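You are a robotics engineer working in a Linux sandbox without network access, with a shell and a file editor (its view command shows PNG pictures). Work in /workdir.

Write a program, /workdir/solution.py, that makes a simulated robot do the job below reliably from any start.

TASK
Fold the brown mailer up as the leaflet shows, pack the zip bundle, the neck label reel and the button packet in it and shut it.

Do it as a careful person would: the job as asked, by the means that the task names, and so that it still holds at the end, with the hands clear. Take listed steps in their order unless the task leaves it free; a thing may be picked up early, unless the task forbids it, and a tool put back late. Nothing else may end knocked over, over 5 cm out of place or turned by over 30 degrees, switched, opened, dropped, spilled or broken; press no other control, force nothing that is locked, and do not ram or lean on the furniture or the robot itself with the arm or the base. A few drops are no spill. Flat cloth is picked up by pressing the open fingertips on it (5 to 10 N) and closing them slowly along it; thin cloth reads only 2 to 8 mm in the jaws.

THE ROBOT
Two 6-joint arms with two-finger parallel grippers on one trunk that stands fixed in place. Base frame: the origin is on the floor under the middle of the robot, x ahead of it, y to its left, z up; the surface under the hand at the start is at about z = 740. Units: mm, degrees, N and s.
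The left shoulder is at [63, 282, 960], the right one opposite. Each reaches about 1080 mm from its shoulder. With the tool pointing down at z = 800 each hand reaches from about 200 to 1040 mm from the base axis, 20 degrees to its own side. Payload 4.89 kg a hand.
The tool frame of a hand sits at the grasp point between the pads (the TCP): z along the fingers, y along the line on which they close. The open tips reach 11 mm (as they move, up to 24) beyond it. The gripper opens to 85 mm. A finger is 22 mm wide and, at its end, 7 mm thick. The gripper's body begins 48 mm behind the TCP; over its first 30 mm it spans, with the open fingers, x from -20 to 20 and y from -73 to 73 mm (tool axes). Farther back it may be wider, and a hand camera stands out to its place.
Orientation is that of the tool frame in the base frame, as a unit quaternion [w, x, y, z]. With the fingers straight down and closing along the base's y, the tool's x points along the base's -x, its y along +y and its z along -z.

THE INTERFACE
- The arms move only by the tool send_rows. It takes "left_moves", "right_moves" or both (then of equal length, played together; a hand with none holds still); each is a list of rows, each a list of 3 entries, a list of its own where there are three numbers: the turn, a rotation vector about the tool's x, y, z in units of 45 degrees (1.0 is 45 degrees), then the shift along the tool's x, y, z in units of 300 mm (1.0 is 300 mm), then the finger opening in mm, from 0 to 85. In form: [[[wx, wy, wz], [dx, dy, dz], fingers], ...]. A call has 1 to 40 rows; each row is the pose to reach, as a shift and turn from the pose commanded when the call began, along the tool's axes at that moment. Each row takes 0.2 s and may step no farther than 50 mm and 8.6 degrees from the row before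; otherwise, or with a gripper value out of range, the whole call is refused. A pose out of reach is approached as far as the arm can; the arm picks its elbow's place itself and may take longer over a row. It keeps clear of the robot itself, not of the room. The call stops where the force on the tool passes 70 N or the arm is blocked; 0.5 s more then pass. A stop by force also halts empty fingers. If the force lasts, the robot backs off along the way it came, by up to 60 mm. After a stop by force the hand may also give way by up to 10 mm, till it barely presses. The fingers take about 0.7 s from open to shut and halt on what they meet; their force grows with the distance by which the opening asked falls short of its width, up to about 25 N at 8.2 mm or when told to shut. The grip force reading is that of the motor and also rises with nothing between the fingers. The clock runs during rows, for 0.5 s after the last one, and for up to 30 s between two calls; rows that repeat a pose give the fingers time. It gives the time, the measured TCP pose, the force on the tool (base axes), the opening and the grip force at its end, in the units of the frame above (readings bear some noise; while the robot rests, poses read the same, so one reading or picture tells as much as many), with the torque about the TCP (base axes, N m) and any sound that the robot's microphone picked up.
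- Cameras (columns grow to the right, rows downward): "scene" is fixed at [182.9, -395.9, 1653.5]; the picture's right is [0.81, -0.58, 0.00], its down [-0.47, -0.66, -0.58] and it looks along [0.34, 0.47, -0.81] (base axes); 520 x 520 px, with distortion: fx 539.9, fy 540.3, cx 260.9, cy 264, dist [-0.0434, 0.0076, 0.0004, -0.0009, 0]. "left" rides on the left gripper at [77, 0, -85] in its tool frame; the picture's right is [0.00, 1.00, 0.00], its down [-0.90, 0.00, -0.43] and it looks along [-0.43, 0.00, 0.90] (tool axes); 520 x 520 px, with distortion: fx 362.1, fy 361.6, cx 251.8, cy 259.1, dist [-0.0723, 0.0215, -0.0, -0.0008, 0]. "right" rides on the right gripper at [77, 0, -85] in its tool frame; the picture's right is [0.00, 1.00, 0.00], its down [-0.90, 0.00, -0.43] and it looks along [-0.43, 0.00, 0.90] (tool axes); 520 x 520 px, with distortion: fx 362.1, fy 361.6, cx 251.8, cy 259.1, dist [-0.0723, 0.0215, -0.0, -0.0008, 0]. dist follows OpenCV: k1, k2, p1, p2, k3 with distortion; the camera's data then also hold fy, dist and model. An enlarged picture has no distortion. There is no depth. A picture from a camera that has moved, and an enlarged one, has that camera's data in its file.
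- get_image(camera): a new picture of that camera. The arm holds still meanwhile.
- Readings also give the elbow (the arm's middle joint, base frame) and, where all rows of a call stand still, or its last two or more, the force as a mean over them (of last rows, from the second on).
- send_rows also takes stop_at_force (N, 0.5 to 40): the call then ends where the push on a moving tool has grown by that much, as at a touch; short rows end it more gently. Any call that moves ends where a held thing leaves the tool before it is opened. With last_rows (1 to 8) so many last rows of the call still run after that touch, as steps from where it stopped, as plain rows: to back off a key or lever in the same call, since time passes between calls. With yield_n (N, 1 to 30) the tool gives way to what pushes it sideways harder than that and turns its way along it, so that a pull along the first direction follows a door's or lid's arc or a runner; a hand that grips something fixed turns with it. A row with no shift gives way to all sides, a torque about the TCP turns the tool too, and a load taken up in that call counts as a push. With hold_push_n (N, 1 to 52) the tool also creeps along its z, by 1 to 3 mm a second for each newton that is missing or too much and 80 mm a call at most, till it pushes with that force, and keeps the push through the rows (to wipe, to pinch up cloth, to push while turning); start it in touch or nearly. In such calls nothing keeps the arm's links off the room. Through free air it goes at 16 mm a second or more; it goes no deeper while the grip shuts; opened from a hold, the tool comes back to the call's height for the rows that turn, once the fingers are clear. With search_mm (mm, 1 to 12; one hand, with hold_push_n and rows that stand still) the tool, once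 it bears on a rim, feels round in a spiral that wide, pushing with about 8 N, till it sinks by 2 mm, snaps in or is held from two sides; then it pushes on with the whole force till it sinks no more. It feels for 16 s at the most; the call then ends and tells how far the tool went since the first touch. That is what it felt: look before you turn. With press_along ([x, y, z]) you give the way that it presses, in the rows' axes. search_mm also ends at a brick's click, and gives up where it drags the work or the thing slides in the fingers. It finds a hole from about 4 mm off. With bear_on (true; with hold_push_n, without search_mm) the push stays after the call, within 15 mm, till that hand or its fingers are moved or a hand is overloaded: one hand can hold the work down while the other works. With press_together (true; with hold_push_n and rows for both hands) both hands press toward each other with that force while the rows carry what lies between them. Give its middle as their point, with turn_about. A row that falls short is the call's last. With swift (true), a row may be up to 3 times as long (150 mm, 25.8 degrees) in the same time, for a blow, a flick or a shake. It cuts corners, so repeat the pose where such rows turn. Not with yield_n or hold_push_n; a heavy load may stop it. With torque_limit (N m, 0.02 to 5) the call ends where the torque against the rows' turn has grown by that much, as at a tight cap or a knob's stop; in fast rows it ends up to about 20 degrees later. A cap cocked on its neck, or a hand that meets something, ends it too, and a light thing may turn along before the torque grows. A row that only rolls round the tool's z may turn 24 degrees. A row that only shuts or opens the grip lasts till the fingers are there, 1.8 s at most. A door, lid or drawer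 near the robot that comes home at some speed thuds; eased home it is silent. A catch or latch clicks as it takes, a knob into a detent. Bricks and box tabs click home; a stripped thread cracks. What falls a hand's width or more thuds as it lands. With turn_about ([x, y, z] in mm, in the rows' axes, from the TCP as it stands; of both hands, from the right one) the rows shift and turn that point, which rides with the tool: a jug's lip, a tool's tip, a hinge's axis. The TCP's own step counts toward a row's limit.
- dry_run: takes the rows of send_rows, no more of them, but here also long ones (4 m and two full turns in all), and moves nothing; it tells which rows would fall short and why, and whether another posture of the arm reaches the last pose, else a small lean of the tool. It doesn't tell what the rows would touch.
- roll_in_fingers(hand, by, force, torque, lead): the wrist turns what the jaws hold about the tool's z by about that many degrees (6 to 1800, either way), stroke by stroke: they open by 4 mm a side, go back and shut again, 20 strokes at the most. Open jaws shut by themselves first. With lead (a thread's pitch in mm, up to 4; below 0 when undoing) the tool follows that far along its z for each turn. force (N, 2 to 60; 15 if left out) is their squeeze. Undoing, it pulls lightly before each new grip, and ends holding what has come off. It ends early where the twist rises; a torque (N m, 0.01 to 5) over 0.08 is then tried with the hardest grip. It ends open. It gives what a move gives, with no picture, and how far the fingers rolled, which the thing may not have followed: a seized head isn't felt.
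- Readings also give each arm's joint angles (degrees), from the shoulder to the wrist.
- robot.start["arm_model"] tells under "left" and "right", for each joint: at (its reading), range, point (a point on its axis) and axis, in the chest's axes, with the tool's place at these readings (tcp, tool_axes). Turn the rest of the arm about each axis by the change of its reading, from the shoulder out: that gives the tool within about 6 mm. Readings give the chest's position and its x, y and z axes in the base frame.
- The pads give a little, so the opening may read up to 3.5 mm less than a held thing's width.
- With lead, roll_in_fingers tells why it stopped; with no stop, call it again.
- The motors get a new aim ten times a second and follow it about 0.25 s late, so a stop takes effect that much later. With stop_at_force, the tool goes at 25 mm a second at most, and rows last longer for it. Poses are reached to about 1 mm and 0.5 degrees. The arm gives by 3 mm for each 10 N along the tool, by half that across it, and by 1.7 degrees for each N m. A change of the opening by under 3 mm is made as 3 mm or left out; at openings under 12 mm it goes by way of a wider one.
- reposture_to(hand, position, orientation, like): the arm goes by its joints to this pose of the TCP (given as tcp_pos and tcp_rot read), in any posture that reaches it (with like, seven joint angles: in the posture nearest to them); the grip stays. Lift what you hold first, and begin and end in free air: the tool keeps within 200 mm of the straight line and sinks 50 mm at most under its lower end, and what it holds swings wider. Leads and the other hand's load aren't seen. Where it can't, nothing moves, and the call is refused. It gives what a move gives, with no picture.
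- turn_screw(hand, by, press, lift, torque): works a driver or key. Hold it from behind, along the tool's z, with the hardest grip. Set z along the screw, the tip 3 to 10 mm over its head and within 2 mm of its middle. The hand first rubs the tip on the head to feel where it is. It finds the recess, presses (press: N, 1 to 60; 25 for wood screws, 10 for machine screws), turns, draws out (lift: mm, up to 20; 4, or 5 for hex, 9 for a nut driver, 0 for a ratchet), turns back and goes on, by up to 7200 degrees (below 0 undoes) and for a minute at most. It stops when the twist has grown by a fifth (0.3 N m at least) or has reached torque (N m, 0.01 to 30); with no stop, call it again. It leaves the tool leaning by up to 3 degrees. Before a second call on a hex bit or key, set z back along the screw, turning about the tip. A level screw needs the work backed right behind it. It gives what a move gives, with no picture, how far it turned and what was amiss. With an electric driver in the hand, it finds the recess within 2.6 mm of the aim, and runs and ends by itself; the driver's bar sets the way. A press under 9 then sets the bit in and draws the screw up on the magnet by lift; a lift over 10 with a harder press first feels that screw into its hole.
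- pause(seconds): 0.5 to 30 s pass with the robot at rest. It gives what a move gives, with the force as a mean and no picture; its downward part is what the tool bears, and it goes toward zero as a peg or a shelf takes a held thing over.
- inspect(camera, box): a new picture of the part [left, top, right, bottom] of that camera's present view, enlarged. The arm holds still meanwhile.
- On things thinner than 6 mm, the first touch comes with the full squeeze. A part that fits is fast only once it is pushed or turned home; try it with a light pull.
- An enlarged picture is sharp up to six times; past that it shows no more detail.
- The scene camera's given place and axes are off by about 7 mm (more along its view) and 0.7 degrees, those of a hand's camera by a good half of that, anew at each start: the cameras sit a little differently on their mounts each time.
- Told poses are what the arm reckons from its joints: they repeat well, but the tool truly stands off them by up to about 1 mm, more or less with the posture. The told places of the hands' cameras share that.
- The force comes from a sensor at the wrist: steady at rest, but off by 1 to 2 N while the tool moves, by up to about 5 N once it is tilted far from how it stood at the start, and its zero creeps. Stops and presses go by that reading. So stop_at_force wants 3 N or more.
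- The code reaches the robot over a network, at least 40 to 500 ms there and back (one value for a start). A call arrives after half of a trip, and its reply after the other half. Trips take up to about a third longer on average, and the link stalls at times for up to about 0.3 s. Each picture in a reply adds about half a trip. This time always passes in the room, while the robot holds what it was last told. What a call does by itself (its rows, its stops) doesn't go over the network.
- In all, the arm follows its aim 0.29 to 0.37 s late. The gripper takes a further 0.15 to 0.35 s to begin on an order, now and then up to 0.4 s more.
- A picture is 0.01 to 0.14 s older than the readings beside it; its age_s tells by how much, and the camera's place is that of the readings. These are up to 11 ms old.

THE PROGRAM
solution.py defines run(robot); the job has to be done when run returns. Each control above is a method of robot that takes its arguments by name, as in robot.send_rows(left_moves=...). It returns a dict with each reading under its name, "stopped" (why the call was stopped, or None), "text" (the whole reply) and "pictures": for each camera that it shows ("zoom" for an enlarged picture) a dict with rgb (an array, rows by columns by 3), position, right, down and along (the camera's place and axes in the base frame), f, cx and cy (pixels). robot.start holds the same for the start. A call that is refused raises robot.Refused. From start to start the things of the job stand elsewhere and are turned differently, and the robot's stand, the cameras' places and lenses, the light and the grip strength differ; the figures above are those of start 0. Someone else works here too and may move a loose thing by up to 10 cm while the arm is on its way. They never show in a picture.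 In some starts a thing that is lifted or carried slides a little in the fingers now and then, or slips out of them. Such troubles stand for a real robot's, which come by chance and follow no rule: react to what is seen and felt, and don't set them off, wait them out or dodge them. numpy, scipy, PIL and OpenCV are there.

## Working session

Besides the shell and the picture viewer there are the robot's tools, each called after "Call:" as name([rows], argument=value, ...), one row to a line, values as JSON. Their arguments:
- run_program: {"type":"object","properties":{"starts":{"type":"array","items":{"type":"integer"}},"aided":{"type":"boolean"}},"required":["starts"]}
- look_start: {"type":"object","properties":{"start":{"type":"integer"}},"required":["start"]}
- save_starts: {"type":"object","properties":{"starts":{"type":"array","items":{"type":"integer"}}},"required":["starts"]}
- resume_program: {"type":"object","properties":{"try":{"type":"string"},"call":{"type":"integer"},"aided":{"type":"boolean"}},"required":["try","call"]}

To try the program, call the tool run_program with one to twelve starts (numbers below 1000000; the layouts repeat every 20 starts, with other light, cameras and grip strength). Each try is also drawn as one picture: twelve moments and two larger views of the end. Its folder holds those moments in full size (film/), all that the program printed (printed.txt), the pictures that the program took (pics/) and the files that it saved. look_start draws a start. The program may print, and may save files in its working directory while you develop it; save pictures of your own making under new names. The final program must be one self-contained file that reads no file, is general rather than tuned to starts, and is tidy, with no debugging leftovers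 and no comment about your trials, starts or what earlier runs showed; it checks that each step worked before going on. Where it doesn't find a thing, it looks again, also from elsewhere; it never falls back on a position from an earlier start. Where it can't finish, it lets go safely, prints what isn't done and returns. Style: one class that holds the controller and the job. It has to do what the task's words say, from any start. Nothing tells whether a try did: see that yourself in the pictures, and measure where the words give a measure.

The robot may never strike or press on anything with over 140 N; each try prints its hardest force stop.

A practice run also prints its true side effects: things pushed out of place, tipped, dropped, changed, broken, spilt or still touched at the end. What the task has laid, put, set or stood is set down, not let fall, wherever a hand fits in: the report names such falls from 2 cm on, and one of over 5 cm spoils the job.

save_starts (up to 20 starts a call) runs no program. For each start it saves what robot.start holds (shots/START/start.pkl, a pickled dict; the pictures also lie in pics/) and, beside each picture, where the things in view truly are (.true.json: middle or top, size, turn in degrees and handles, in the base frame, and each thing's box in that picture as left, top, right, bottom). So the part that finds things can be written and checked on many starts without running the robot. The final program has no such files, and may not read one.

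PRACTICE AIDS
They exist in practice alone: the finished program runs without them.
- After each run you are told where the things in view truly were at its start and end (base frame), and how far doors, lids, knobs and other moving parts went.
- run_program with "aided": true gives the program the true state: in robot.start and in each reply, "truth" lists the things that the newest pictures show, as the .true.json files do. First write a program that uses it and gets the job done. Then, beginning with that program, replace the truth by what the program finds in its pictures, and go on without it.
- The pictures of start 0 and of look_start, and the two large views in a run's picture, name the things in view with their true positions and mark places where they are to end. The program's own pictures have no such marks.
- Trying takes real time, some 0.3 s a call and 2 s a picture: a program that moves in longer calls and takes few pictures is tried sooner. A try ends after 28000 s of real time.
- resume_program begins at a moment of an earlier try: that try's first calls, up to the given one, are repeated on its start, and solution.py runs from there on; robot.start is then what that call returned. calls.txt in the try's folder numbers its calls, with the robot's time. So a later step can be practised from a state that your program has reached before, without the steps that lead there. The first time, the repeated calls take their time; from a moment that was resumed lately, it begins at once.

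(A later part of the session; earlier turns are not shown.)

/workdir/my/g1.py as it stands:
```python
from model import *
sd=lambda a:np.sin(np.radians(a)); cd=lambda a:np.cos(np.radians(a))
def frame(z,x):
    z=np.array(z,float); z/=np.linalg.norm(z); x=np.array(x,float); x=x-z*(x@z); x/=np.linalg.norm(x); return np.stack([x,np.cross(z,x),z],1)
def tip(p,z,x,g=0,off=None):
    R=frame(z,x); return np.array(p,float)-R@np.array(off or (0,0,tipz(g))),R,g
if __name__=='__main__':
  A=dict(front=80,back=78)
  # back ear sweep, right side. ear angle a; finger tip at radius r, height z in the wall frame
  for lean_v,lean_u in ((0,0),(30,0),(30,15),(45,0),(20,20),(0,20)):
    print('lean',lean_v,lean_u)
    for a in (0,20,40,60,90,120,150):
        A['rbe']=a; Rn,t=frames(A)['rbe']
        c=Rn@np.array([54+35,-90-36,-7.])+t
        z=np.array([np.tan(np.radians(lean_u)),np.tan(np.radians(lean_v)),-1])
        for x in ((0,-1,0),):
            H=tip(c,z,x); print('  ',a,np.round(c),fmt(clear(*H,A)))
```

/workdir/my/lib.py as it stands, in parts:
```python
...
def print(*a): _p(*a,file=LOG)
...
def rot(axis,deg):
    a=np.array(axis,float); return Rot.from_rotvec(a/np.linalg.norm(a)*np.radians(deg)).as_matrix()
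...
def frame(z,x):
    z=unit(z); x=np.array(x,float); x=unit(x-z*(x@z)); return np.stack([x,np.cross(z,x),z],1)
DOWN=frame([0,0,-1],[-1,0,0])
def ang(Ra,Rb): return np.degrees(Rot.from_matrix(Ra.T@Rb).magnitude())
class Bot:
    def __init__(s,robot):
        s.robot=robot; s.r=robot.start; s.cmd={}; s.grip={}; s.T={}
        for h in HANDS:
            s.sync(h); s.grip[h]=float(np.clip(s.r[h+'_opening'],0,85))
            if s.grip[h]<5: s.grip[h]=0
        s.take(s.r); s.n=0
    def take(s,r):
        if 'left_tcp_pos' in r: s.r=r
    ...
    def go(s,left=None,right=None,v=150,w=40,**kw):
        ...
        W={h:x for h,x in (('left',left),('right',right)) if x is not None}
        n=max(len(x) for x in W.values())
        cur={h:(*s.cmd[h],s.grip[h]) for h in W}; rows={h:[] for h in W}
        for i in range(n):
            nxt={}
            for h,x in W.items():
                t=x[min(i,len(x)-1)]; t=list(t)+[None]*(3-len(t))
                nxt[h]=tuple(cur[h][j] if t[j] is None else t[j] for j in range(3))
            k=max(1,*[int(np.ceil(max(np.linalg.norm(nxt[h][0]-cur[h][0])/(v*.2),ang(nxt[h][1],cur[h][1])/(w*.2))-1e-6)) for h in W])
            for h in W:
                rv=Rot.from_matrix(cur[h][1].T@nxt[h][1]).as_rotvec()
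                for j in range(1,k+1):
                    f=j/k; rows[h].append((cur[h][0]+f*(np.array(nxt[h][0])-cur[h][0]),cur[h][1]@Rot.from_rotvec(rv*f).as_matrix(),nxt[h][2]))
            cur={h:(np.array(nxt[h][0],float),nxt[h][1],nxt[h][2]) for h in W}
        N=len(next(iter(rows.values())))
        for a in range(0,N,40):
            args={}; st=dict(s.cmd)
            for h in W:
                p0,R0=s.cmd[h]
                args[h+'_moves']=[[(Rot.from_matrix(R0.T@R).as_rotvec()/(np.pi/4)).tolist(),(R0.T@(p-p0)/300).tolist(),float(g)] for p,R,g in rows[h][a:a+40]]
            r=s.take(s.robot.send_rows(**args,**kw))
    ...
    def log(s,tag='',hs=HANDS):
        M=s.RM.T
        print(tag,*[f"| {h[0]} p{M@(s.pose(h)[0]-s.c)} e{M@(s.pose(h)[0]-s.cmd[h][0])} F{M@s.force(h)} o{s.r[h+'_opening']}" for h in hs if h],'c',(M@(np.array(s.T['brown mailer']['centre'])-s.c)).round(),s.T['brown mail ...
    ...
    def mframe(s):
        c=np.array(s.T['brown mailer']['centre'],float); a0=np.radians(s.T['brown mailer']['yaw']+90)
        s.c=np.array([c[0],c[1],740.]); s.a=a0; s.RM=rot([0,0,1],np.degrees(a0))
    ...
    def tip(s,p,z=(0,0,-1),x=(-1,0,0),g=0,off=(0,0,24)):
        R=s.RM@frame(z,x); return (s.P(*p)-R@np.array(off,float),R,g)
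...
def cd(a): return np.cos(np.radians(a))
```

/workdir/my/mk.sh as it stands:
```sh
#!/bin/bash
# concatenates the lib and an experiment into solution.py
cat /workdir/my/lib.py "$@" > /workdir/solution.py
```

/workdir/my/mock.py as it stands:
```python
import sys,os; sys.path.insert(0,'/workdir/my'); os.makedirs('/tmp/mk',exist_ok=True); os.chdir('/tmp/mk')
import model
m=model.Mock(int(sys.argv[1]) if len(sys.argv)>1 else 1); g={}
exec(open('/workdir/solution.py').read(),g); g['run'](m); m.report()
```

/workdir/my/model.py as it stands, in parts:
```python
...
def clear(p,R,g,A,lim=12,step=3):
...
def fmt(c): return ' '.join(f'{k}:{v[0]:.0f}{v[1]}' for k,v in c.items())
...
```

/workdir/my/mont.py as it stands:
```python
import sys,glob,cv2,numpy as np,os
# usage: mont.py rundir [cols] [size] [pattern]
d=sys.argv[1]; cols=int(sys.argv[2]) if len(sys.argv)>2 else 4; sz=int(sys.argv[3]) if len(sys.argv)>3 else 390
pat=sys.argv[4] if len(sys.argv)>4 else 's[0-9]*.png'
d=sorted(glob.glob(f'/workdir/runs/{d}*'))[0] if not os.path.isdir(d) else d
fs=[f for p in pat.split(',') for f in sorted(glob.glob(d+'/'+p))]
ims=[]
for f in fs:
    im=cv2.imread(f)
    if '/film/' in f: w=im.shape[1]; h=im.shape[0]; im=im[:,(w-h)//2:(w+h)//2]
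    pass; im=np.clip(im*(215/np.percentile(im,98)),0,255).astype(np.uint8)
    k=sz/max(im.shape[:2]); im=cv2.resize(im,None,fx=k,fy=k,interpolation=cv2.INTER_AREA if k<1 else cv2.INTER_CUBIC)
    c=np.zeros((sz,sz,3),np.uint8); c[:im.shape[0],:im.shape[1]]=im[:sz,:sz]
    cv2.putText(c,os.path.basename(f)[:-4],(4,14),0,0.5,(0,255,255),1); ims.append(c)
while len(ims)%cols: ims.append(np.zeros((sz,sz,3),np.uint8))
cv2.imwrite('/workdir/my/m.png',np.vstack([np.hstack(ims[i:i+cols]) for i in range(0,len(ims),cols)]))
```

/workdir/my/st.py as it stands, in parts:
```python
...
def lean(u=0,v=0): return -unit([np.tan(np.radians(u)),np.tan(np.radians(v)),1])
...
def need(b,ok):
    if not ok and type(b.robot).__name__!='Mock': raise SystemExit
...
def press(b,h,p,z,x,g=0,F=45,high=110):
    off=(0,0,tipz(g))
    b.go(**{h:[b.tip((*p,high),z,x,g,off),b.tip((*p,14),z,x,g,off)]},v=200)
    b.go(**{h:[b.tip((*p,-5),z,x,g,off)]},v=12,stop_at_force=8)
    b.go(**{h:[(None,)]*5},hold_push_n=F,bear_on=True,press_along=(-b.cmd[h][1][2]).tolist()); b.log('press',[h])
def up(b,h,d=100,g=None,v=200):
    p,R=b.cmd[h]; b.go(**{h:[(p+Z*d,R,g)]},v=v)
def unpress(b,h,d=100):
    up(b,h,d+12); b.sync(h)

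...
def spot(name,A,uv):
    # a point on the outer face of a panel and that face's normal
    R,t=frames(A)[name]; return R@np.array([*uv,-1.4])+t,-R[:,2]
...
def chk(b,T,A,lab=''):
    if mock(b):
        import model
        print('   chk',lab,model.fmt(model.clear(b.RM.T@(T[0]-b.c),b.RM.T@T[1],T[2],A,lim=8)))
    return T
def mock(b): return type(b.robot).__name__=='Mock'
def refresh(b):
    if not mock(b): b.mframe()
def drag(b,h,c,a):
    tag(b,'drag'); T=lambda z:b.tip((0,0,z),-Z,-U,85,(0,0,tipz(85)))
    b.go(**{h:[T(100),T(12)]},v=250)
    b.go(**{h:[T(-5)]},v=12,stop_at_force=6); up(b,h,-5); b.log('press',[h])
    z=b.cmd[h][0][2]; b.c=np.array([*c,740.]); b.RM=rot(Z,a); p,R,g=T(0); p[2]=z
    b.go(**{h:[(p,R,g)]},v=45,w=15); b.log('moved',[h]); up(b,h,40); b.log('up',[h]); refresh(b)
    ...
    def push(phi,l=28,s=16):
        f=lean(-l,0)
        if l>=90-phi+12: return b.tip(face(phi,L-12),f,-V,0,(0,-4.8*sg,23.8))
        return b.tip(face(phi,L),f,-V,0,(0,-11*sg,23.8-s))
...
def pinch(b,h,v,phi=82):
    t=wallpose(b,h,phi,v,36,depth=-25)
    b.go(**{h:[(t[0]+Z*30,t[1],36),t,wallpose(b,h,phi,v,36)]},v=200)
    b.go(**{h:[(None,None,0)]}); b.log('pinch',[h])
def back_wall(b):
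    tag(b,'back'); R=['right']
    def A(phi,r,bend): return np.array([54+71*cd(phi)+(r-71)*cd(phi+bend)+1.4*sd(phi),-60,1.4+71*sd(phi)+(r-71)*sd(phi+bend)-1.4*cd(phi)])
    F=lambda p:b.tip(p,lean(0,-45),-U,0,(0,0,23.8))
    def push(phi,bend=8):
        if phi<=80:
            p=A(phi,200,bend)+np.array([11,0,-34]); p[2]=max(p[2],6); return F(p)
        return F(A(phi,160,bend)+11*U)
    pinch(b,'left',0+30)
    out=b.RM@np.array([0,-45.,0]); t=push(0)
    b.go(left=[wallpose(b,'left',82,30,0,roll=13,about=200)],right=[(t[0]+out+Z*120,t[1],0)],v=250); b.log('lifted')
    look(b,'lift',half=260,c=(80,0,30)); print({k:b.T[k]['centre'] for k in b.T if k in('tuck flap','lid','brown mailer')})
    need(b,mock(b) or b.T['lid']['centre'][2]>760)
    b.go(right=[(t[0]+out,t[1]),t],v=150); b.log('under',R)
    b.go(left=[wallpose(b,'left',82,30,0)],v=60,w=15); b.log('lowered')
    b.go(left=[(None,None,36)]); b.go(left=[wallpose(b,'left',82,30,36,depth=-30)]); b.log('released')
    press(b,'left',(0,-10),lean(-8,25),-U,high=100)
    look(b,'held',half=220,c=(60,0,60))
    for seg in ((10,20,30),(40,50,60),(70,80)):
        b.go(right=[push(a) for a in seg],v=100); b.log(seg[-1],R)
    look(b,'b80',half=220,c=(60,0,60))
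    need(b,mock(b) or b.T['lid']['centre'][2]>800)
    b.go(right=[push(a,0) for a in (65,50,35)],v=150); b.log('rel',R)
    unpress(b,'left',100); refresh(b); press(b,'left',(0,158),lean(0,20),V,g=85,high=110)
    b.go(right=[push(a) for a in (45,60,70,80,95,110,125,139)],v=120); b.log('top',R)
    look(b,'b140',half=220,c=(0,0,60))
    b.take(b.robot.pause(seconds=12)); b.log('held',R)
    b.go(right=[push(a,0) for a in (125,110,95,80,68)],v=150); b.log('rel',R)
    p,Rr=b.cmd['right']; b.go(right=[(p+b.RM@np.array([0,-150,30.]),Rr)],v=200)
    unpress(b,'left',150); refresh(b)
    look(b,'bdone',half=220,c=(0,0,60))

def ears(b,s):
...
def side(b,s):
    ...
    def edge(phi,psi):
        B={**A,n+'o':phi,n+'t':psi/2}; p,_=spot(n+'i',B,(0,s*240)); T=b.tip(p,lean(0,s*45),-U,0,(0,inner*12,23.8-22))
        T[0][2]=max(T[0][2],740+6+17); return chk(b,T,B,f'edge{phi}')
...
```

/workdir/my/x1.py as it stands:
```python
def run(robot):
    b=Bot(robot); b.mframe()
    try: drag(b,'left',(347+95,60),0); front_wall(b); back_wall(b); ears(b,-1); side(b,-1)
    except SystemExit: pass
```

View /workdir/my/m.png

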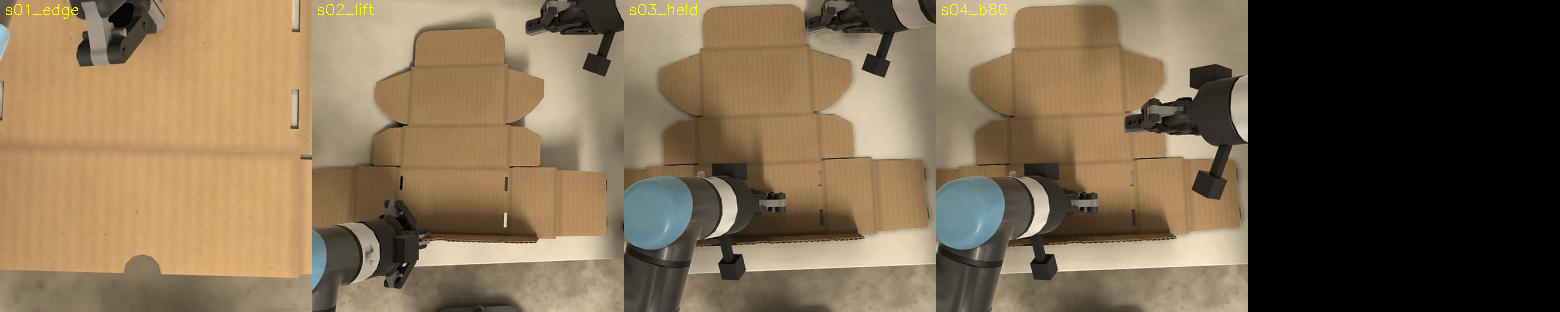

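```bash
cd /workdir/my
sed -n 13,22p ../runs/016_start1/calls.txt | tr '\n' ';'
python3 - <<'EOF'
s=open('st.py').read()
s=s.replace("up(b,h,-5); b.log('press',[h])","up(b,h,-14); b.log('press',[h])")
s=s.replace("""    out=b.RM@np.array([0,-45.,0]); t=push(0)
""","""    def wing(phi,bend=6,wb=10):
        B=dict(front=82,back=phi,lid=bend,rwing=wb); p,n=spot('rwing',B,(187,-143)); z=lean(0,-66); R=frame(z,V)
        q=p+n*(11*abs(R[:,0]@n)+12*abs(R[:,1]@n))+z*30
        q[2]=max(q[2],14); return chk(b,b.tip(q,z,V,0,(0,0,23.8)),B,f'wing{phi}')
    out=b.RM@np.array([0,-45.,0]); t=wing(0,0,0)
""")
s=s.replace("""    for seg in ((10,20,30),(40,50,60),(70,80)):
        b.go(right=[push(a) for a in seg],v=100); b.log(seg[-1],R)""","""    for seg in ((12,20,30),(40,50,60),(70,80)):
        b.go(right=[wing(a) for a in seg],v=100); b.log(seg[-1],R)""")
s=s.replace("""    b.go(right=[push(a,0) for a in (65,50,35)],v=150); b.log('rel',R)
""","""    t=wing(33,0,0); t2=push(30,0)
    b.go(right=[wing(a,0,0) for a in (65,50,33)]+[(t[0]+out*1.3,t[1]),(t2[0]+out*2,t2[1]),t2],v=150); b.log('rel',R)
""")
s=s.replace("b.log('released')\n","b.log('released')\n    need(b,mock(b) or b.T['lid']['centre'][2]>750)\n")
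open('st.py','w').write(s)
EOF
./mk.sh st.py x1.py; python3 mock.py; grep chk /tmp/mk/log.txt | grep -E "chk wing"
cat > x2.py <<'EOF'
def run(robot):
    b=Bot(robot); b.mframe()
    try: back_wall(b); ears(b,-1); side(b,-1)
    except SystemExit: pass
EOF
./mk.sh st.py x2.py
```

```text
13 31.8 s send_rows;14 44.8 s pause;15 47.1 s send_rows;16 49.3 s send_rows;17 51.1 s send_rows;18 53.6 s send_rows;19 55.6 s send_rows;20 60.4 s send_rows;21 60.7 s inspect;22 63.2 s send_rows;front         chest   -79.7 call 10 right
front         gap      30.8 call 13 lcyl-grip
back          lim    -193.1 call 44 right j5
back          chest   -42.8 call 20 right
ears right    lim    -203.0 call 50 right j5
ears right    chest    34.5 call 47 left
ears right    gap      34.6 call 59 lplug-grip
side right    lim    -208.8 call 65 right j5
side right    gap      36.4 call 73 lplug-grip
time 170 calls 80
   chk wing0 table:4pad+ rwing:1pad+
   chk wing12 rwing:-1fin-
   chk wing20 rwing:-1fin-
   chk wing30 rwing:-1fin-
   chk wing40 rwing:-1fin-
   chk wing50 rwing:-1fin-
   chk wing60 rwing:-1fin-
   chk wing70 rwing:-1fin-
   chk wing80 rwing:-1fin-
   chk wing33 rwing:-1fin-
   chk wing65 rwing:-1fin-
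   chk wing50 rwing:-1fin-
   chk wing33 rwing:-1fin-
```

```bash
cd /workdir/my; python3 - <<'EOF'
s=open('lib.py').read()
s=s.replace("class Bot:","""def split(R):
    z=R[:,2]; a=np.cross([0,0,-1.],z); n=np.linalg.norm(a); sw=a/max(n,1e-9)*np.arctan2(n,-z[2])
    x=Rot.from_rotvec(-sw).apply(R[:,0]); return np.array([sw[0],sw[1],np.arctan2(-x[1],-x[0])])
def join(a): return Rot.from_rotvec([a[0],a[1],0]).as_matrix()@Rot.from_rotvec([0,0,a[2]]).as_matrix()@DOWN
def between(Ra,Rb,f): return join(split(Ra)*(1-f)+split(Rb)*f)
def turn(Ra,Rb): return sum(ang(between(Ra,Rb,f),between(Ra,Rb,f+.25)) for f in (0,.25,.5,.75))
class Bot:""")
s=s.replace("ang(nxt[h][1],cur[h][1])/(w*.2)","turn(nxt[h][1],cur[h][1])/(w*.2)")
s=s.replace("cur[h][1]@Rot.from_rotvec(rv*f).as_matrix(),nxt","between(cur[h][1],nxt[h][1],f),nxt")
s=s.replace("                rv=Rot.from_matrix(cur[h][1].T@nxt[h][1]).as_rotvec()\n","")
open('lib.py','w').write(s)
EOF
./mk.sh st.py x1.py; python3 mock.py;./mk.sh st.py x2.py
```

```text
front         chest   -79.7 call 10 right
front         gap      30.8 call 13 lcyl-grip
back          chest   -31.7 call 20 right
ears right    chest    34.5 call 47 left
ears right    gap      34.6 call 59 lplug-grip
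side right    gap      36.4 call 73 lplug-grip
time 171 calls 80
```

Call:
resume_program(try="016_start1", call=17, aided=true)

```text
start 1: the program ran to its end; ended at 63 s after 5 calls; force stops 0; side effects: trims box front is still touched; picture: runs/017_start1/film.png
truly, at the start (base frame, mm): brown mailer middle [522.0, 34.0, 741.0], turned -99.0 degrees; zip bundle middle [428.0, 399.0, 748.0], turned 126.0 degrees; brown mailer inside top [526.0, 34.0, 743.0], turned -99.0 degrees; neck label reel middle [400.0, -248.0, 748.0], turned -98.0 degrees; button packet middle [542.0, -274.0, 748.0], turned 82.0 degrees; brown mailer right lid wing middle [681.0, -99.0, 741.0], turned to 0.0 degrees (shut 90.0, open 0.0); brown mailer right back ear middle [592.0, -91.0, 741.0], turned to 0.0 degrees (shut 90.0, open 0.0); brown mailer right inner wall middle [491.0, -169.0, 741.0], turned to 0.0 degrees (shut 90.0, open 0.0); brown mailer right wall top middle [497.0, -132.0, 741.0], turned to 0.0 degrees (shut 90.0, open 0.0); brown mailer right outer wall middle [503.0, -93.0, 741.0], turned to -0.0 degrees (shut 90.0, open 0.0); brown mailer lid middle [698.0, 8.0, 741.0], turned to -0.0 degrees (shut 90.0, open 0.0); brown mailer tuck flap middle [781.0, -5.0, 741.0], turned to -0.0 degrees (shut 90.0, open 0.0); brown mailer back wall middle [611.0, 21.0, 741.0], turned to -0.0 degrees (shut 90.0, open 0.0); brown mailer left inner wall middle [553.0, 238.0, 741.0], turned to 0.0 degrees (shut 90.0, open 0.0); brown mailer left wall top middle [547.0, 200.0, 741.0], turned to 0.0 degrees (shut 90.0, open 0.0); brown mailer left back ear middle [626.0, 134.0, 741.0], turned to 0.0 degrees (shut 90.0, open 0.0)
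truly, at the end (base frame, mm): brown mailer middle [451.0, 59.0, 783.0], turned -94.0 degrees; zip bundle middle [428.0, 399.0, 748.0], turned 126.0 degrees; brown mailer inside top [455.0, 59.0, 784.0], turned -94.0 degrees; neck label reel middle [400.0, -248.0, 748.0], turned -98.0 degrees; button packet middle [542.0, -274.0, 748.0], turned 82.0 degrees; brown mailer front wall middle [393.0, 72.0, 820.0], turned to 78.6 degrees (shut 90.0, open 0.0); brown mailer left front ear middle [401.0, 183.0, 794.0], turned to -0.8 degrees (shut 90.0, open 0.0); brown mailer right lid wing middle [620.0, -61.0, 797.0], turned to 0.0 degrees (shut 90.0, open 0.0); brown mailer left outer wall middle [460.0, 185.0, 756.0], turned to 2.5 degrees (shut 90.0, open 0.0); brown mailer right back ear middle [531.0, -59.0, 803.0], turned to 0.0 degrees (shut 90.0, open 0.0); brown mailer right front ear middle [385.0, -39.0, 844.0], turned to -0.9 degrees (shut 90.0, open 0.0); brown mailer left wall top middle [463.0, 223.0, 749.0], turned to 3.4 degrees (shut 90.0, open 0.0); brown mailer back wall middle [541.0, 52.0, 778.0], turned to -0.0 degrees (shut 90.0, open 0.0); brown mailer left back ear middle [547.0, 163.0, 753.0], turned to 0.2 degrees (shut 90.0, open 0.0); brown mailer left inner wall middle [466.0, 261.0, 747.0], turned to 3.0 degrees (shut 90.0, open 0.0); brown mailer right outer wall middle [442.0, -66.0, 811.0], turned to 0.0 degrees (shut 90.0, open 0.0)
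truly, parts that move: brown mailer right lid wing turns from 90 (shut) to 0 (open) degrees: 0 at the start, 0 to 0 on the way, 0 at the end; brown mailer right back ear turns from 90 (shut) to 0 (open) degrees: 0 at the start, 0 to 0 on the way, 0 at the end; brown mailer right inner wall turns from 90 (shut) to 0 (open) degrees: 0 at the start, 0 to 0 on the way, -0 at the end; brown mailer right wall top turns from 90 (shut) to 0 (open) degrees: 0 at the start, 0 to 0 on the way, 0 at the end; brown mailer right outer wall turns from 90 (shut) to 0 (open) degrees: -0 at the start, -0 to -0 on the way, 0 at the end; brown mailer lid turns from 90 (shut) to 0 (open) degrees: -0 at the start, -0 to -0 on the way, 0 at the end; brown mailer tuck flap turns from 90 (shut) to 0 (open) degrees: -0 at the start, -0 to -0 on the way, -0 at the end; brown mailer back wall turns from 90 (shut) to 0 (open) degrees: -0 at the start, -0 to -0 on the way, -0 at the end
```

```bash
cd /workdir; cat runs/017*/log.txt | cut -c1-220; python3 my/mont.py 017 5 312; tail -n 1 runs/017*/calls.txt
```

```text
== back t=51
pinch | l p[-63.7  36.2  65.8] e[-0.8  0.1  1. ] F[-1.4  0.2  0.3] o3.0 c [-1. -0.  2.] -94.0 f=82
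lifted | l p[-63.1  54.6 100.5] e[-0.2 -0.3  0.5] F[-2.3 -0.8 -0.4] o3.0 | r p[ 187.5 -182.7  142.4] e[ 0.5 -0.3 -1.3] F[-2.5 -4.3  0.2] o0.0 c [-1.  3. 43.] -94.0 f=79 lI=3 lO=2 lT=3
  look lift [-1.2  2.9 43. ] -94.0 13 f=79 lI=3 lO=2 lT=3
{'brown mailer': [451.0, 59.0, 783.0], 'lid': [629.0, 44.0, 742.0]}
22 62.8 s inspect
```

View /workdir/my/m.png

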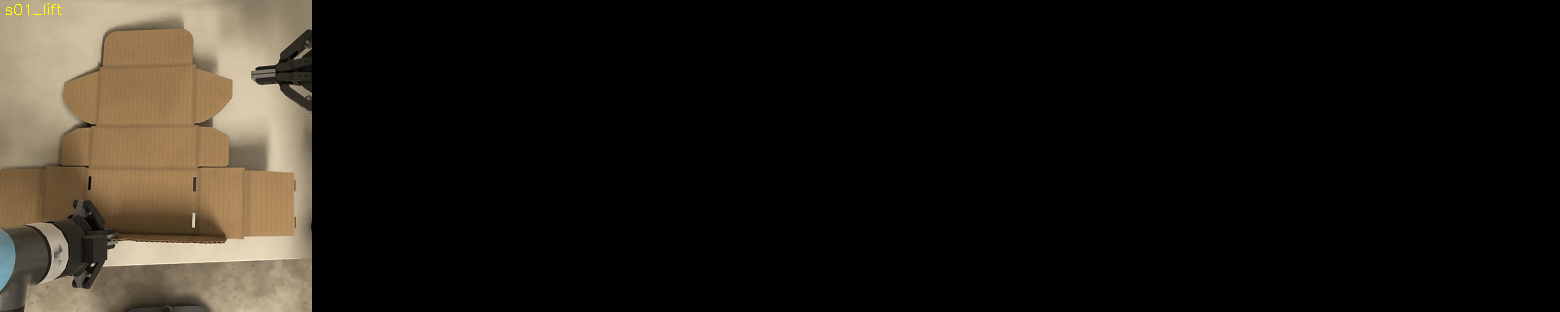

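```bash
cd /workdir/my; python3 - <<'EOF'
s=open('st.py').read()
s=s.replace("b.T['lid']['centre'][2]","backz(b)")
s=s.replace("def mock(b)","def backz(b): return max([b.T[k]['centre'][2] for k in b.seen if k in ('lid','tuck flap','right lid wing','left lid wing')] or [999])\ndef mock(b)")
s=s.replace("; print({k:b.T[k]['centre'] for k in b.T if k in('tuck flap','lid','brown mailer')})","")
open('st.py','w').write(s)
EOF
./mk.sh st.py x2.py
```

```text
(no output)
```

Call:
resume_program(try="016_start1", call=17, aided=true)

```text
start 1: the program ran to its end; ended at 192 s after 63 calls; force stops 0; side effects: trims box on the floor; picture: runs/018_start1/film.png
truly, at the start (base frame, mm): brown mailer middle [522.0, 34.0, 741.0], turned -99.0 degrees; zip bundle middle [428.0, 399.0, 748.0], turned 126.0 degrees; brown mailer inside top [526.0, 34.0, 743.0], turned -99.0 degrees; neck label reel middle [400.0, -248.0, 748.0], turned -98.0 degrees; button packet middle [542.0, -274.0, 748.0], turned 82.0 degrees; brown mailer right lid wing middle [681.0, -99.0, 741.0], turned to 0.0 degrees (shut 90.0, open 0.0); brown mailer right back ear middle [592.0, -91.0, 741.0], turned to 0.0 degrees (shut 90.0, open 0.0); brown mailer right inner wall middle [491.0, -169.0, 741.0], turned to 0.0 degrees (shut 90.0, open 0.0); brown mailer right wall top middle [497.0, -132.0, 741.0], turned to 0.0 degrees (shut 90.0, open 0.0); brown mailer right outer wall middle [503.0, -93.0, 741.0], turned to -0.0 degrees (shut 90.0, open 0.0); brown mailer lid middle [698.0, 8.0, 741.0], turned to -0.0 degrees (shut 90.0, open 0.0); brown mailer tuck flap middle [781.0, -5.0, 741.0], turned to -0.0 degrees (shut 90.0, open 0.0); brown mailer back wall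 middle [611.0, 21.0, 741.0], turned to -0.0 degrees (shut 90.0, open 0.0); brown mailer left inner wall middle [553.0, 238.0, 741.0], turned to 0.0 degrees (shut 90.0, open 0.0); brown mailer left wall top middle [547.0, 200.0, 741.0], turned to 0.0 degrees (shut 90.0, open 0.0); brown mailer left back ear middle [626.0, 134.0, 741.0], turned to 0.0 degrees (shut 90.0, open 0.0)
truly, at the end (base frame, mm): brown mailer middle [221.0, -195.0, 89.0], turned -169.0 degrees; zip bundle middle [428.0, 399.0, 748.0], turned 126.0 degrees; brown mailer inside top [221.0, -196.0, 85.0], turned -169.0 degrees; button packet middle [542.0, -274.0, 748.0], turned 82.0 degrees
truly, parts that move: brown mailer right lid wing turns from 90 (shut) to 0 (open) degrees: 0 at the start, 0 to 36.7 on the way, 15.9 at the end; brown mailer right back ear turns from 90 (shut) to 0 (open) degrees: 0 at the start, -4.4 to 0 on the way, -1 at the end; brown mailer right inner wall turns from 90 (shut) to 0 (open) degrees: 0 at the start, 0 to 0 on the way, -0 at the end; brown mailer right wall top turns from 90 (shut) to 0 (open) degrees: 0 at the start, 0 to 0 on the way, -0 at the end; brown mailer right outer wall turns from 90 (shut) to 0 (open) degrees: -0 at the start, -0 to 0.1 on the way, 0 at the end; brown mailer lid turns from 90 (shut) to 0 (open) degrees: -0 at the start, -0 to 12.7 on the way, 1.3 at the end; brown mailer tuck flap turns from 90 (shut) to 0 (open) degrees: -0 at the start, -0.5 to -0 on the way, -0.5 at the end; brown mailer back wall turns from 90 (shut) to 0 (open) degrees: -0 at the start, -0 to 120.9 on the way, 79.4 at the end
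```

```bash
cd /workdir; cat runs/018*/log.txt | cut -c1-220; python3 my/mont.py 018 5 312; tail -n 1 runs/018*/calls.txt
```

```text
== back t=51
pinch | l p[-63.7  36.2  65.8] e[-0.8  0.1  1. ] F[-1.4  0.2  0.3] o3.0 c [-1. -0.  2.] -94.0 f=82
lifted | l p[-63.1  54.6 100.5] e[-0.2 -0.3  0.5] F[-2.3 -0.8 -0.4] o3.0 | r p[ 187.5 -182.7  142.4] e[ 0.5 -0.3 -1.3] F[-2.5 -4.3  0.2] o0.0 c [-1.  3. 43.] -94.0 f=79 lI=3 lO=2 lT=3
  look lift [-1.2  2.9 43. ] -94.0 13 f=79 lI=3 lO=2 lT=3
under | r p[ 185.8 -137.9   23.5] e[-1.2 -0.5 -0.2] F[-2.6 -4.5  0.4] o0.0 c [-1.  3. 43.] -94.0 f=79 lI=3 lO=2 lT=3
lowered | l p[-63.1  36.7  65.8] e[-0.2  0.5  1. ] F[-1.2 -0.2  1.4] o3.3 | r p[ 185.8 -138.1   23.5] e[-1.2 -0.7 -0.2] F[-2.9 -4.6  0. ] o0.0 c [-1. -0.  9.] -94.0 f=90 rLidWing=4
released | l p[-72.   36.2 124.2] e[-0.7  0.   0. ] F[-1.4  0.4 -0.9] o35.9 | r p[ 185.8 -137.8   23.5] e[-1.2 -0.4 -0.2] F[-2.5 -4.7  0.1] o0.0 c [-1. -0. 10.] -94.0 f=83 rLidWing=4
press | l p[-2.7  0.7 25.8] e[0. 0. 0.] F[-5.8  0.3 43.8] o0.0 c [-1.  1.  1.] -94.0 b=8 f=83 Lid=3 rLidWing=13
  look held [-1.1  0.9  1. ] -94.0 0 b=8 f=83 Lid=3 rLidWing=13
30 | r p[ 167.4 -140.9   65.2] e[-1.9 -1.5 -0.5] F[-1.9 -4.7 -3.2] o0.0 c [-1.  1.  1.] -94.0 b=22 f=83 Lid=6 rLidWing=24
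60 | r p[ 119.4 -140.1  114.2] e[-1.  -0.8 -0.3] F[-0.9 -5.6 -2.3] o0.0 c [-1.  1.  1.] -94.0 b=51 f=83 Lid=7 rLidWing=30
80 | r p[  74.  -140.1  130.9] e[-0.5 -1.1  0.5] F[-0.2 -5.4 -1.1] o0.0 c [-1.  1.  1.] -94.0 b=71 f=83 Lid=7 rLidWing=36
  look b80 [-1.1  0.9  1. ] -94.0 0 b=71 f=83 Lid=7 rLidWing=37
rel | r p[237.5 -77.9  83.3] e[-1.4 -1.1  0.3] F[-2.6 -3.3 -0.3] o0.0 c [-1.  1.  1.] -94.0 b=29 f=83 rLidWing=16
press | l p[  1.1 162.   16.4] e[0. 0. 0.] F[-7.6 -3.1 43.6] o85.5 c [0. 0. 2.] -94.0 b=29 f=83 rLidWing=16
top | r p[-63.2 -78.1 117. ] e[-0.9 -1.3  2.7] F[-0.  -2.8  1.3] o0.0 c [0. 0. 2.] -94.0 f=83 lbe=-2 lLidWing=-3 Lid=13 rbe=-2 rLidWing=16
  look b140 [0. 0. 2.] -94.0 0 f=83 lbe=-2 lLidWing=-3 Lid=13 rbe=-3 rLidWing=16
held | r p[-63.6 -78.4 116.7] e[-1.3 -1.6  2.4] F[-1.4 -2.6  1.4] o0.0 c [0. 0. 2.] -94.0 f=83 lbe=-4 lLidWing=-3 Lid=11 rbe=-4 rLidWing=16
rel | r p[140.3 -78.  169.7] e[-0.9 -1.2  0.6] F[-2.5 -3.   0.4] o0.0 c [0. 0. 2.] -94.0 b=121 f=83 Lid=4 rLidWing=16
  look bdone [0. 0. 1.] -75.0 0 b=79 lLidWing=-2 rLidWing=16
== ears right t=129
pinch | l p[-62.1  35.9  65.1] e[ 0.8 -0.3  0.3] F[-1.3  0.2  0.1] o0.0 c [-260. -193. -651.] -169.0 
held | l p[-55.1  35.1  63.9] e[ 1.1 -1.1  0.5] F[-1.3  0.  -0.2] o0.0 c [-260. -193. -651.] -169.0 
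be40 | r p[  40.3 -145.    43.7] e[-1.5 -0.4  1.1] F[-2.4 -1.6 -0.4] o0.0 c [-260. -193. -651.] -169.0 
be100 | r p[   8.4 -102.6   49.2] e[-0.7 -1.   0.7] F[-2.2 -1.9  1.1] o0.0 c [-260. -193. -651.] -169.0 
be155 | r p[ 20.  -65.5  48.9] e[-1.1 -0.7  0.9] F[-2.1 -1.6  1.7] o0.0 c [-260. -193. -651.] -169.0 
  look be [-259.9 -193.3 -651. ] -169.0 99 
rel | r p[ -83.8 -132.8   57.4] e[-1.  -0.7  1.5] F[-1.2 -0.4  0.3] o0.0 c [-260. -193. -651.] -169.0 
fe80 | r p[ -19.7 -116.8   58.7] e[-1.6 -0.9  1.5] F[-0.9 -0.5 -1.4] o0.0 c [-260. -193. -651.] -169.0 
fe152 | r p[-22.  -69.1  58.9] e[-1.1 -0.7  1.3] F[-0.2  0.7 -1. ] o0.0 c [-260. -193. -651.] -169.0 
  look fe [-259.9 -193.3 -651. ] -169.0 99 
  look ears [-259.9 -193.3 -651. ] -169.0 99 
== side right t=164
lifted | l p[-54.9  47.   83. ] e[ 1.3 -0.8  0.6] F[-1.9 -0.2 -1. ] o0.0 | r p[  -0.3 -288.1   83.9] e[-0.3 -0.4  0.9] F[-2.4 -1.7 -1.2] o0.0 c [-260. -193. -651.] -169.0 
under | r p[  -1.6 -238.    23.8] e[-1.6 -0.2  0.8] F[-2.9 -2.3 -1. ] o0.0 c [-260. -193. -651.] -169.0 
lowered | l p[-55.3  35.9  64. ] e[ 0.9 -0.2  0.6] F[-1.5  0.3 -0.1] o0.0 | r p[  -1.6 -238.2   23.8] e[-1.6 -0.4  0.8] F[-3.  -2.5 -0.8] o0.0 c [-260. -193. -651.] -169.0 
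40 | l p[-55.3  35.9  64. ] e[ 0.9 -0.2  0.6] F[-1.2  0.5  0. ] o0.0 | r p[  -1.  -206.8   99.3] e[-1.  -1.1  1.2] F[-2.6 -2.1 -1.2] o0.0 c [-260. -193. -651.] -169.0 
90 | l p[-55.3  35.8  64. ] e[ 0.9 -0.3  0.6] F[-1.1  0.6 -0.4] o0.0 | r p[  -0.6 -121.7  127.5] e[-0.6 -0.8  1.3] F[-1.7 -0.5 -0.9] o50.3 c [-260. -193. -651.] -169.0 
  look up [-259.9 -193.3 -651. ] -169.0 99 
roll90 | l p[-55.3  35.7  64. ] e[ 0.9 -0.4  0.6] F[-1.2  0.7 -0.2] o0.0 | r p[ -0.5 -83.3  91.7] e[-0.5 -0.3  1.3] F[-1.8 -0.6 -0.3] o44.4 c [-260. -193. -651.] -169.0 
  look r90 [-259.9 -193.3 -651. ] -169.0 99 
roll165 | l p[-55.3  35.7  64. ] e[ 0.9 -0.4  0.6] F[-1.1  0.6 -0.2] o0.0 | r p[ -1.1 -84.2  52.4] e[-1.1 -0.2  0.8] F[-0.2  0.6  0.2] o22.6 c [-260. -193. -651.] -169.0 
  look r165 [-259.9 -193.3 -651. ] -169.0 99 
shut | l p[-55.4  35.6  64. ] e[ 0.9 -0.5  0.6] F[-1.3  0.7 -0.2] o0.0 | r p[ -1.  -90.4  50.2] e[-1.  -0.6  1.2] F[-0.7 -0.1 -0.1] o0.0 c [-260. -193. -651.] -169.0 
no click
open | l p[-55.3  35.7  64. ] e[ 0.9 -0.4  0.6] F[-1.4  0.6 -0.2] o0.0 | r p[ -1.  -90.4  50.2] e[-1.  -0.6  1.2] F[-0.5  0.1  0. ] o30.0 c [-260. -193. -651.] -169.0 
  look done [-259.9 -193.3 -651. ] -169.0 99 
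80 191.9 s inspect
```

View /workdir/my/m.png

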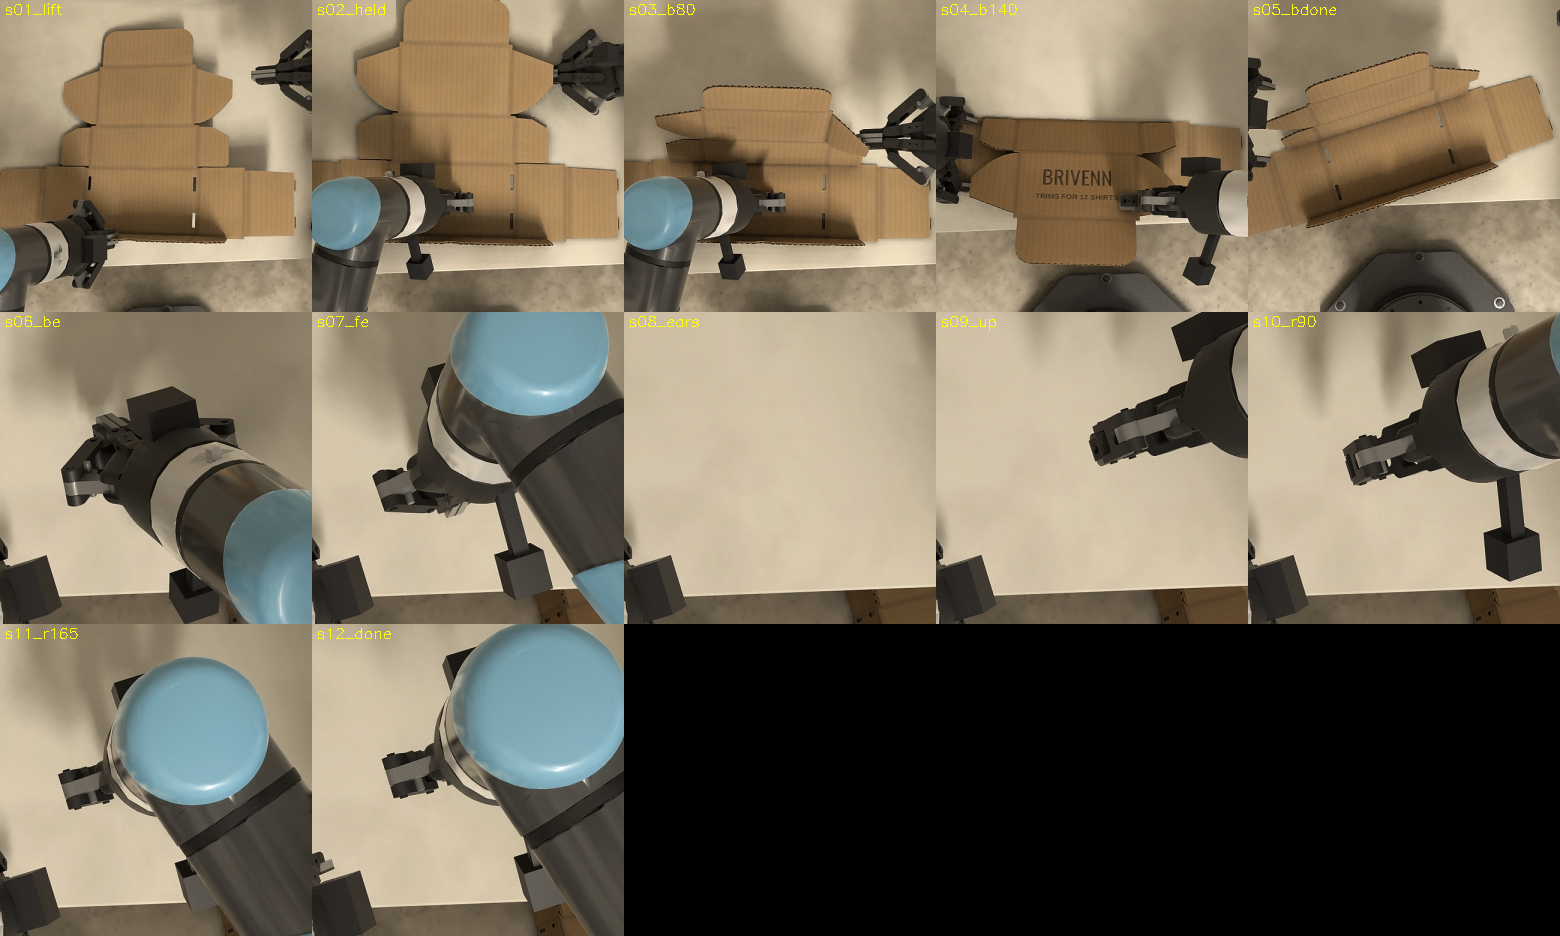

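```bash
cd /workdir/my
python3 - <<'EOF'
s=open('st.py').read()
a=s.index("    def wing(phi,bend=6"); e=s.index("    out=b.RM@np.array([0,-45.,0])")
s=s[:a]+'''    def wing(phi,bend=9,wb=3):
        B=dict(front=82,back=phi,lid=bend,tuck=wb); p,n=spot('tuck',B,(264,-78)); z=rot(Z,10)@lean(0,-66); R=frame(z,V)
        q=p+n*(11*abs(R[:,0]@n)+12*abs(R[:,1]@n))+z*28
        q[2]=max(q[2],14); return chk(b,b.tip(q,z,V,0,(0,0,23.8)),B,f'wing{phi}')
'''+s[e:]
s=s.replace("for seg in ((12,20,30),(40,50,60),(70,80)):","for seg in ((6,12,20,30),(40,50,60),(70,80)):")
s=s.replace("[(t[0]+out*1.3,t[1]),(t2[0]+out*2,t2[1]),t2]","[wing(24,0,0),t2]").replace("t=wing(33,0,0); t2=push(30,0)","t2=push(24,0)")
s=s.replace("press(b,'left',(0,158),lean(0,20),V,g=85,high=110)","press(b,'left',(0,152),lean(0,34),V,g=85,high=110)")
s=s.replace("    pinch(b,'left',0+30)\n","    pinch(b,'left',0+30); b.c=np.array([347+135.,60,740]); b.RM=np.eye(3)\n")
s=s.replace("    unpress(b,'left',150); refresh(b)\n","    need(b,mock(b) or b.T['back wall']['now']<100 or 'back wall' not in b.seen)\n    unpress(b,'left',110); refresh(b)\n")
s=s.replace("b.log('pinch',[h])\n","b.log('pinch',[h]); need(b,b.r[h+'_opening']>1.5)\n")
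open('st.py','w').write(s)
EOF
./mk.sh st.py x1.py; python3 mock.py; grep chk /tmp/mk/log.txt | grep -E "chk wing"; ./mk.sh st.py x2.py
cat > g3.py <<'EOF'
from g1 import *
for l,v in ((20,158),(34,152)):
  H=tip((0,v,3+11*sd(l)),(0,-sd(l),-cd(l)),(0,1,0),85)
  for phi in (60,80,90,100,110,120,130,140): print(l,phi,fmt({k:x for k,x in clear(*H,dict(front=82,back=phi,lid=10),lim=20).items() if k not in('table','lo','lt','li')}))
EOF
python3 g3.py
```

```text
front         chest   -79.7 call 10 right
front         gap      30.8 call 13 lcyl-grip
back          chest   -27.4 call 20 right
ears right    gap      34.6 call 59 lplug-grip
side right    gap      36.4 call 73 lplug-grip
time 172 calls 80
   chk wing0 table:3fin+ tuck:-0fin+
   chk wing6 table:8fin+ tuck:-1fin-
   chk wing12 tuck:-1fin-
   chk wing20 tuck:-1fin-
   chk wing30 tuck:-1fin-
   chk wing40 tuck:-1fin-
   chk wing50 tuck:-1fin-
   chk wing60 tuck:-1fin-
   chk wing70 tuck:-1fin-
   chk wing80 tuck:-1fin-
   chk wing65 tuck:-1fin-
   chk wing50 tuck:-1fin-
   chk wing33 tuck:-1fin-
   chk wing24 tuck:-1fin-
20 60 lfe:8fin- lbe:10fin+
20 80 lfe:8fin- lbe:9fin+
20 90 lfe:8fin- lbe:9fin+ lwing:18cyl
20 100 lfe:8fin- lbe:8pad+ lwing:2plug
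20 110 lfe:8fin- lbe:7pad+ lwing:-1plug
20 120 lfe:8fin- lbe:6pad+ lwing:4plug
20 130 lfe:8fin- lbe:6pad+
20 140 lfe:8fin- lbe:6pad+ lwing:16knu-
34 60 lfe:5fin- lbe:9fin+
34 80 lfe:5fin- lbe:5fin+
34 90 lfe:5fin- lbe:5fin+
34 100 lfe:5fin- lbe:4pad+ lwing:15plug
34 110 lfe:5fin- lbe:2pad+ lwing:13plug
34 120 lfe:5fin- lbe:2pad+ lwing:16plug
34 130 lfe:5fin- lbe:2pad+
34 140 lfe:5fin- lbe:3pad+
```

```bash
cd /workdir/my; sed -i 's/(0,152),lean(0,34)/(0,159),lean(0,33)/' st.py; ./mk.sh st.py x2.py
```

```text
(no output)
```

Call:
resume_program(try="016_start1", call=17, aided=true)

```text
start 1: the program ran to its end; ended at 195 s after 63 calls; force stops 0; side effects: none; picture: runs/019_start1/film.png
truly, at the start (base frame, mm): brown mailer middle [522.0, 34.0, 741.0], turned -99.0 degrees; zip bundle middle [428.0, 399.0, 748.0], turned 126.0 degrees; brown mailer inside top [526.0, 34.0, 743.0], turned -99.0 degrees; neck label reel middle [400.0, -248.0, 748.0], turned -98.0 degrees; button packet middle [542.0, -274.0, 748.0], turned 82.0 degrees; brown mailer right lid wing middle [681.0, -99.0, 741.0], turned to 0.0 degrees (shut 90.0, open 0.0); brown mailer right back ear middle [592.0, -91.0, 741.0], turned to 0.0 degrees (shut 90.0, open 0.0); brown mailer right inner wall middle [491.0, -169.0, 741.0], turned to 0.0 degrees (shut 90.0, open 0.0); brown mailer right wall top middle [497.0, -132.0, 741.0], turned to 0.0 degrees (shut 90.0, open 0.0); brown mailer right outer wall middle [503.0, -93.0, 741.0], turned to -0.0 degrees (shut 90.0, open 0.0); brown mailer lid middle [698.0, 8.0, 741.0], turned to -0.0 degrees (shut 90.0, open 0.0); brown mailer tuck flap middle [781.0, -5.0, 741.0], turned to -0.0 degrees (shut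 90.0, open 0.0); brown mailer back wall middle [611.0, 21.0, 741.0], turned to -0.0 degrees (shut 90.0, open 0.0); brown mailer left inner wall middle [553.0, 238.0, 741.0], turned to 0.0 degrees (shut 90.0, open 0.0); brown mailer left wall top middle [547.0, 200.0, 741.0], turned to 0.0 degrees (shut 90.0, open 0.0); brown mailer left back ear middle [626.0, 134.0, 741.0], turned to 0.0 degrees (shut 90.0, open 0.0)
truly, at the end (base frame, mm): brown mailer middle [480.0, 62.0, 741.0], turned -89.0 degrees; zip bundle middle [428.0, 399.0, 748.0], turned 126.0 degrees; brown mailer inside top [484.0, 63.0, 743.0], turned -89.0 degrees; neck label reel middle [400.0, -248.0, 748.0], turned -98.0 degrees; button packet middle [542.0, -274.0, 748.0], turned 82.0 degrees; brown mailer right inner wall middle [482.0, -45.0, 819.0], turned to 67.9 degrees (shut 90.0, open 0.0); brown mailer right lid wing middle [574.0, -43.0, 859.0], turned to 11.2 degrees (shut 90.0, open 0.0); brown mailer right wall top middle [483.0, -76.0, 800.0], turned to 35.2 degrees (shut 90.0, open 0.0); brown mailer front wall middle [422.0, 61.0, 776.0], turned to 83.2 degrees (shut 90.0, open 0.0); brown mailer right front ear middle [448.0, -30.0, 778.0], turned to 85.7 degrees (shut 90.0, open 0.0); brown mailer right back ear middle [526.0, -30.0, 782.0], turned to 82.7 degrees (shut 90.0, open 0.0); brown mailer right outer wall middle [483.0, -53.0, 769.0], turned to 50.9 degrees (shut 90.0, open 0.0); brown mailer lid middle [577.0, 64.0, 857.0], turned to 0.1 degrees (shut 90.0, open 0.0); brown mailer back wall middle [546.0, 64.0, 775.0], turned to 69.8 degrees (shut 90.0, open 0.0); brown mailer tuck flap middle [606.0, 65.0, 936.0], turned to 0.3 degrees (shut 90.0, open 0.0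); brown mailer left lid wing middle [574.0, 173.0, 857.0], turned to 1.3 degrees (shut 90.0, open 0.0)
truly, parts that move: brown mailer right lid wing turns from 90 (shut) to 0 (open) degrees: 0 at the start, 0 to 11.2 on the way, 11.2 at the end; brown mailer right back ear turns from 90 (shut) to 0 (open) degrees: 0 at the start, -4.3 to 145 on the way, 82.7 at the end; brown mailer right inner wall turns from 90 (shut) to 0 (open) degrees: 0 at the start, 0 to 123.9 on the way, 67.9 at the end; brown mailer right wall top turns from 90 (shut) to 0 (open) degrees: 0 at the start, 0 to 66.7 on the way, 35.2 at the end; brown mailer right outer wall turns from 90 (shut) to 0 (open) degrees: -0 at the start, -0 to 90.4 on the way, 50.9 at the end; brown mailer lid turns from 90 (shut) to 0 (open) degrees: -0 at the start, -0 to 12.9 on the way, 0.1 at the end; brown mailer tuck flap turns from 90 (shut) to 0 (open) degrees: -0 at the start, -0 to 1.8 on the way, 0.3 at the end; brown mailer back wall turns from 90 (shut) to 0 (open) degrees: -0 at the start, -0 to 90.2 on the way, 69.8 at the end
```

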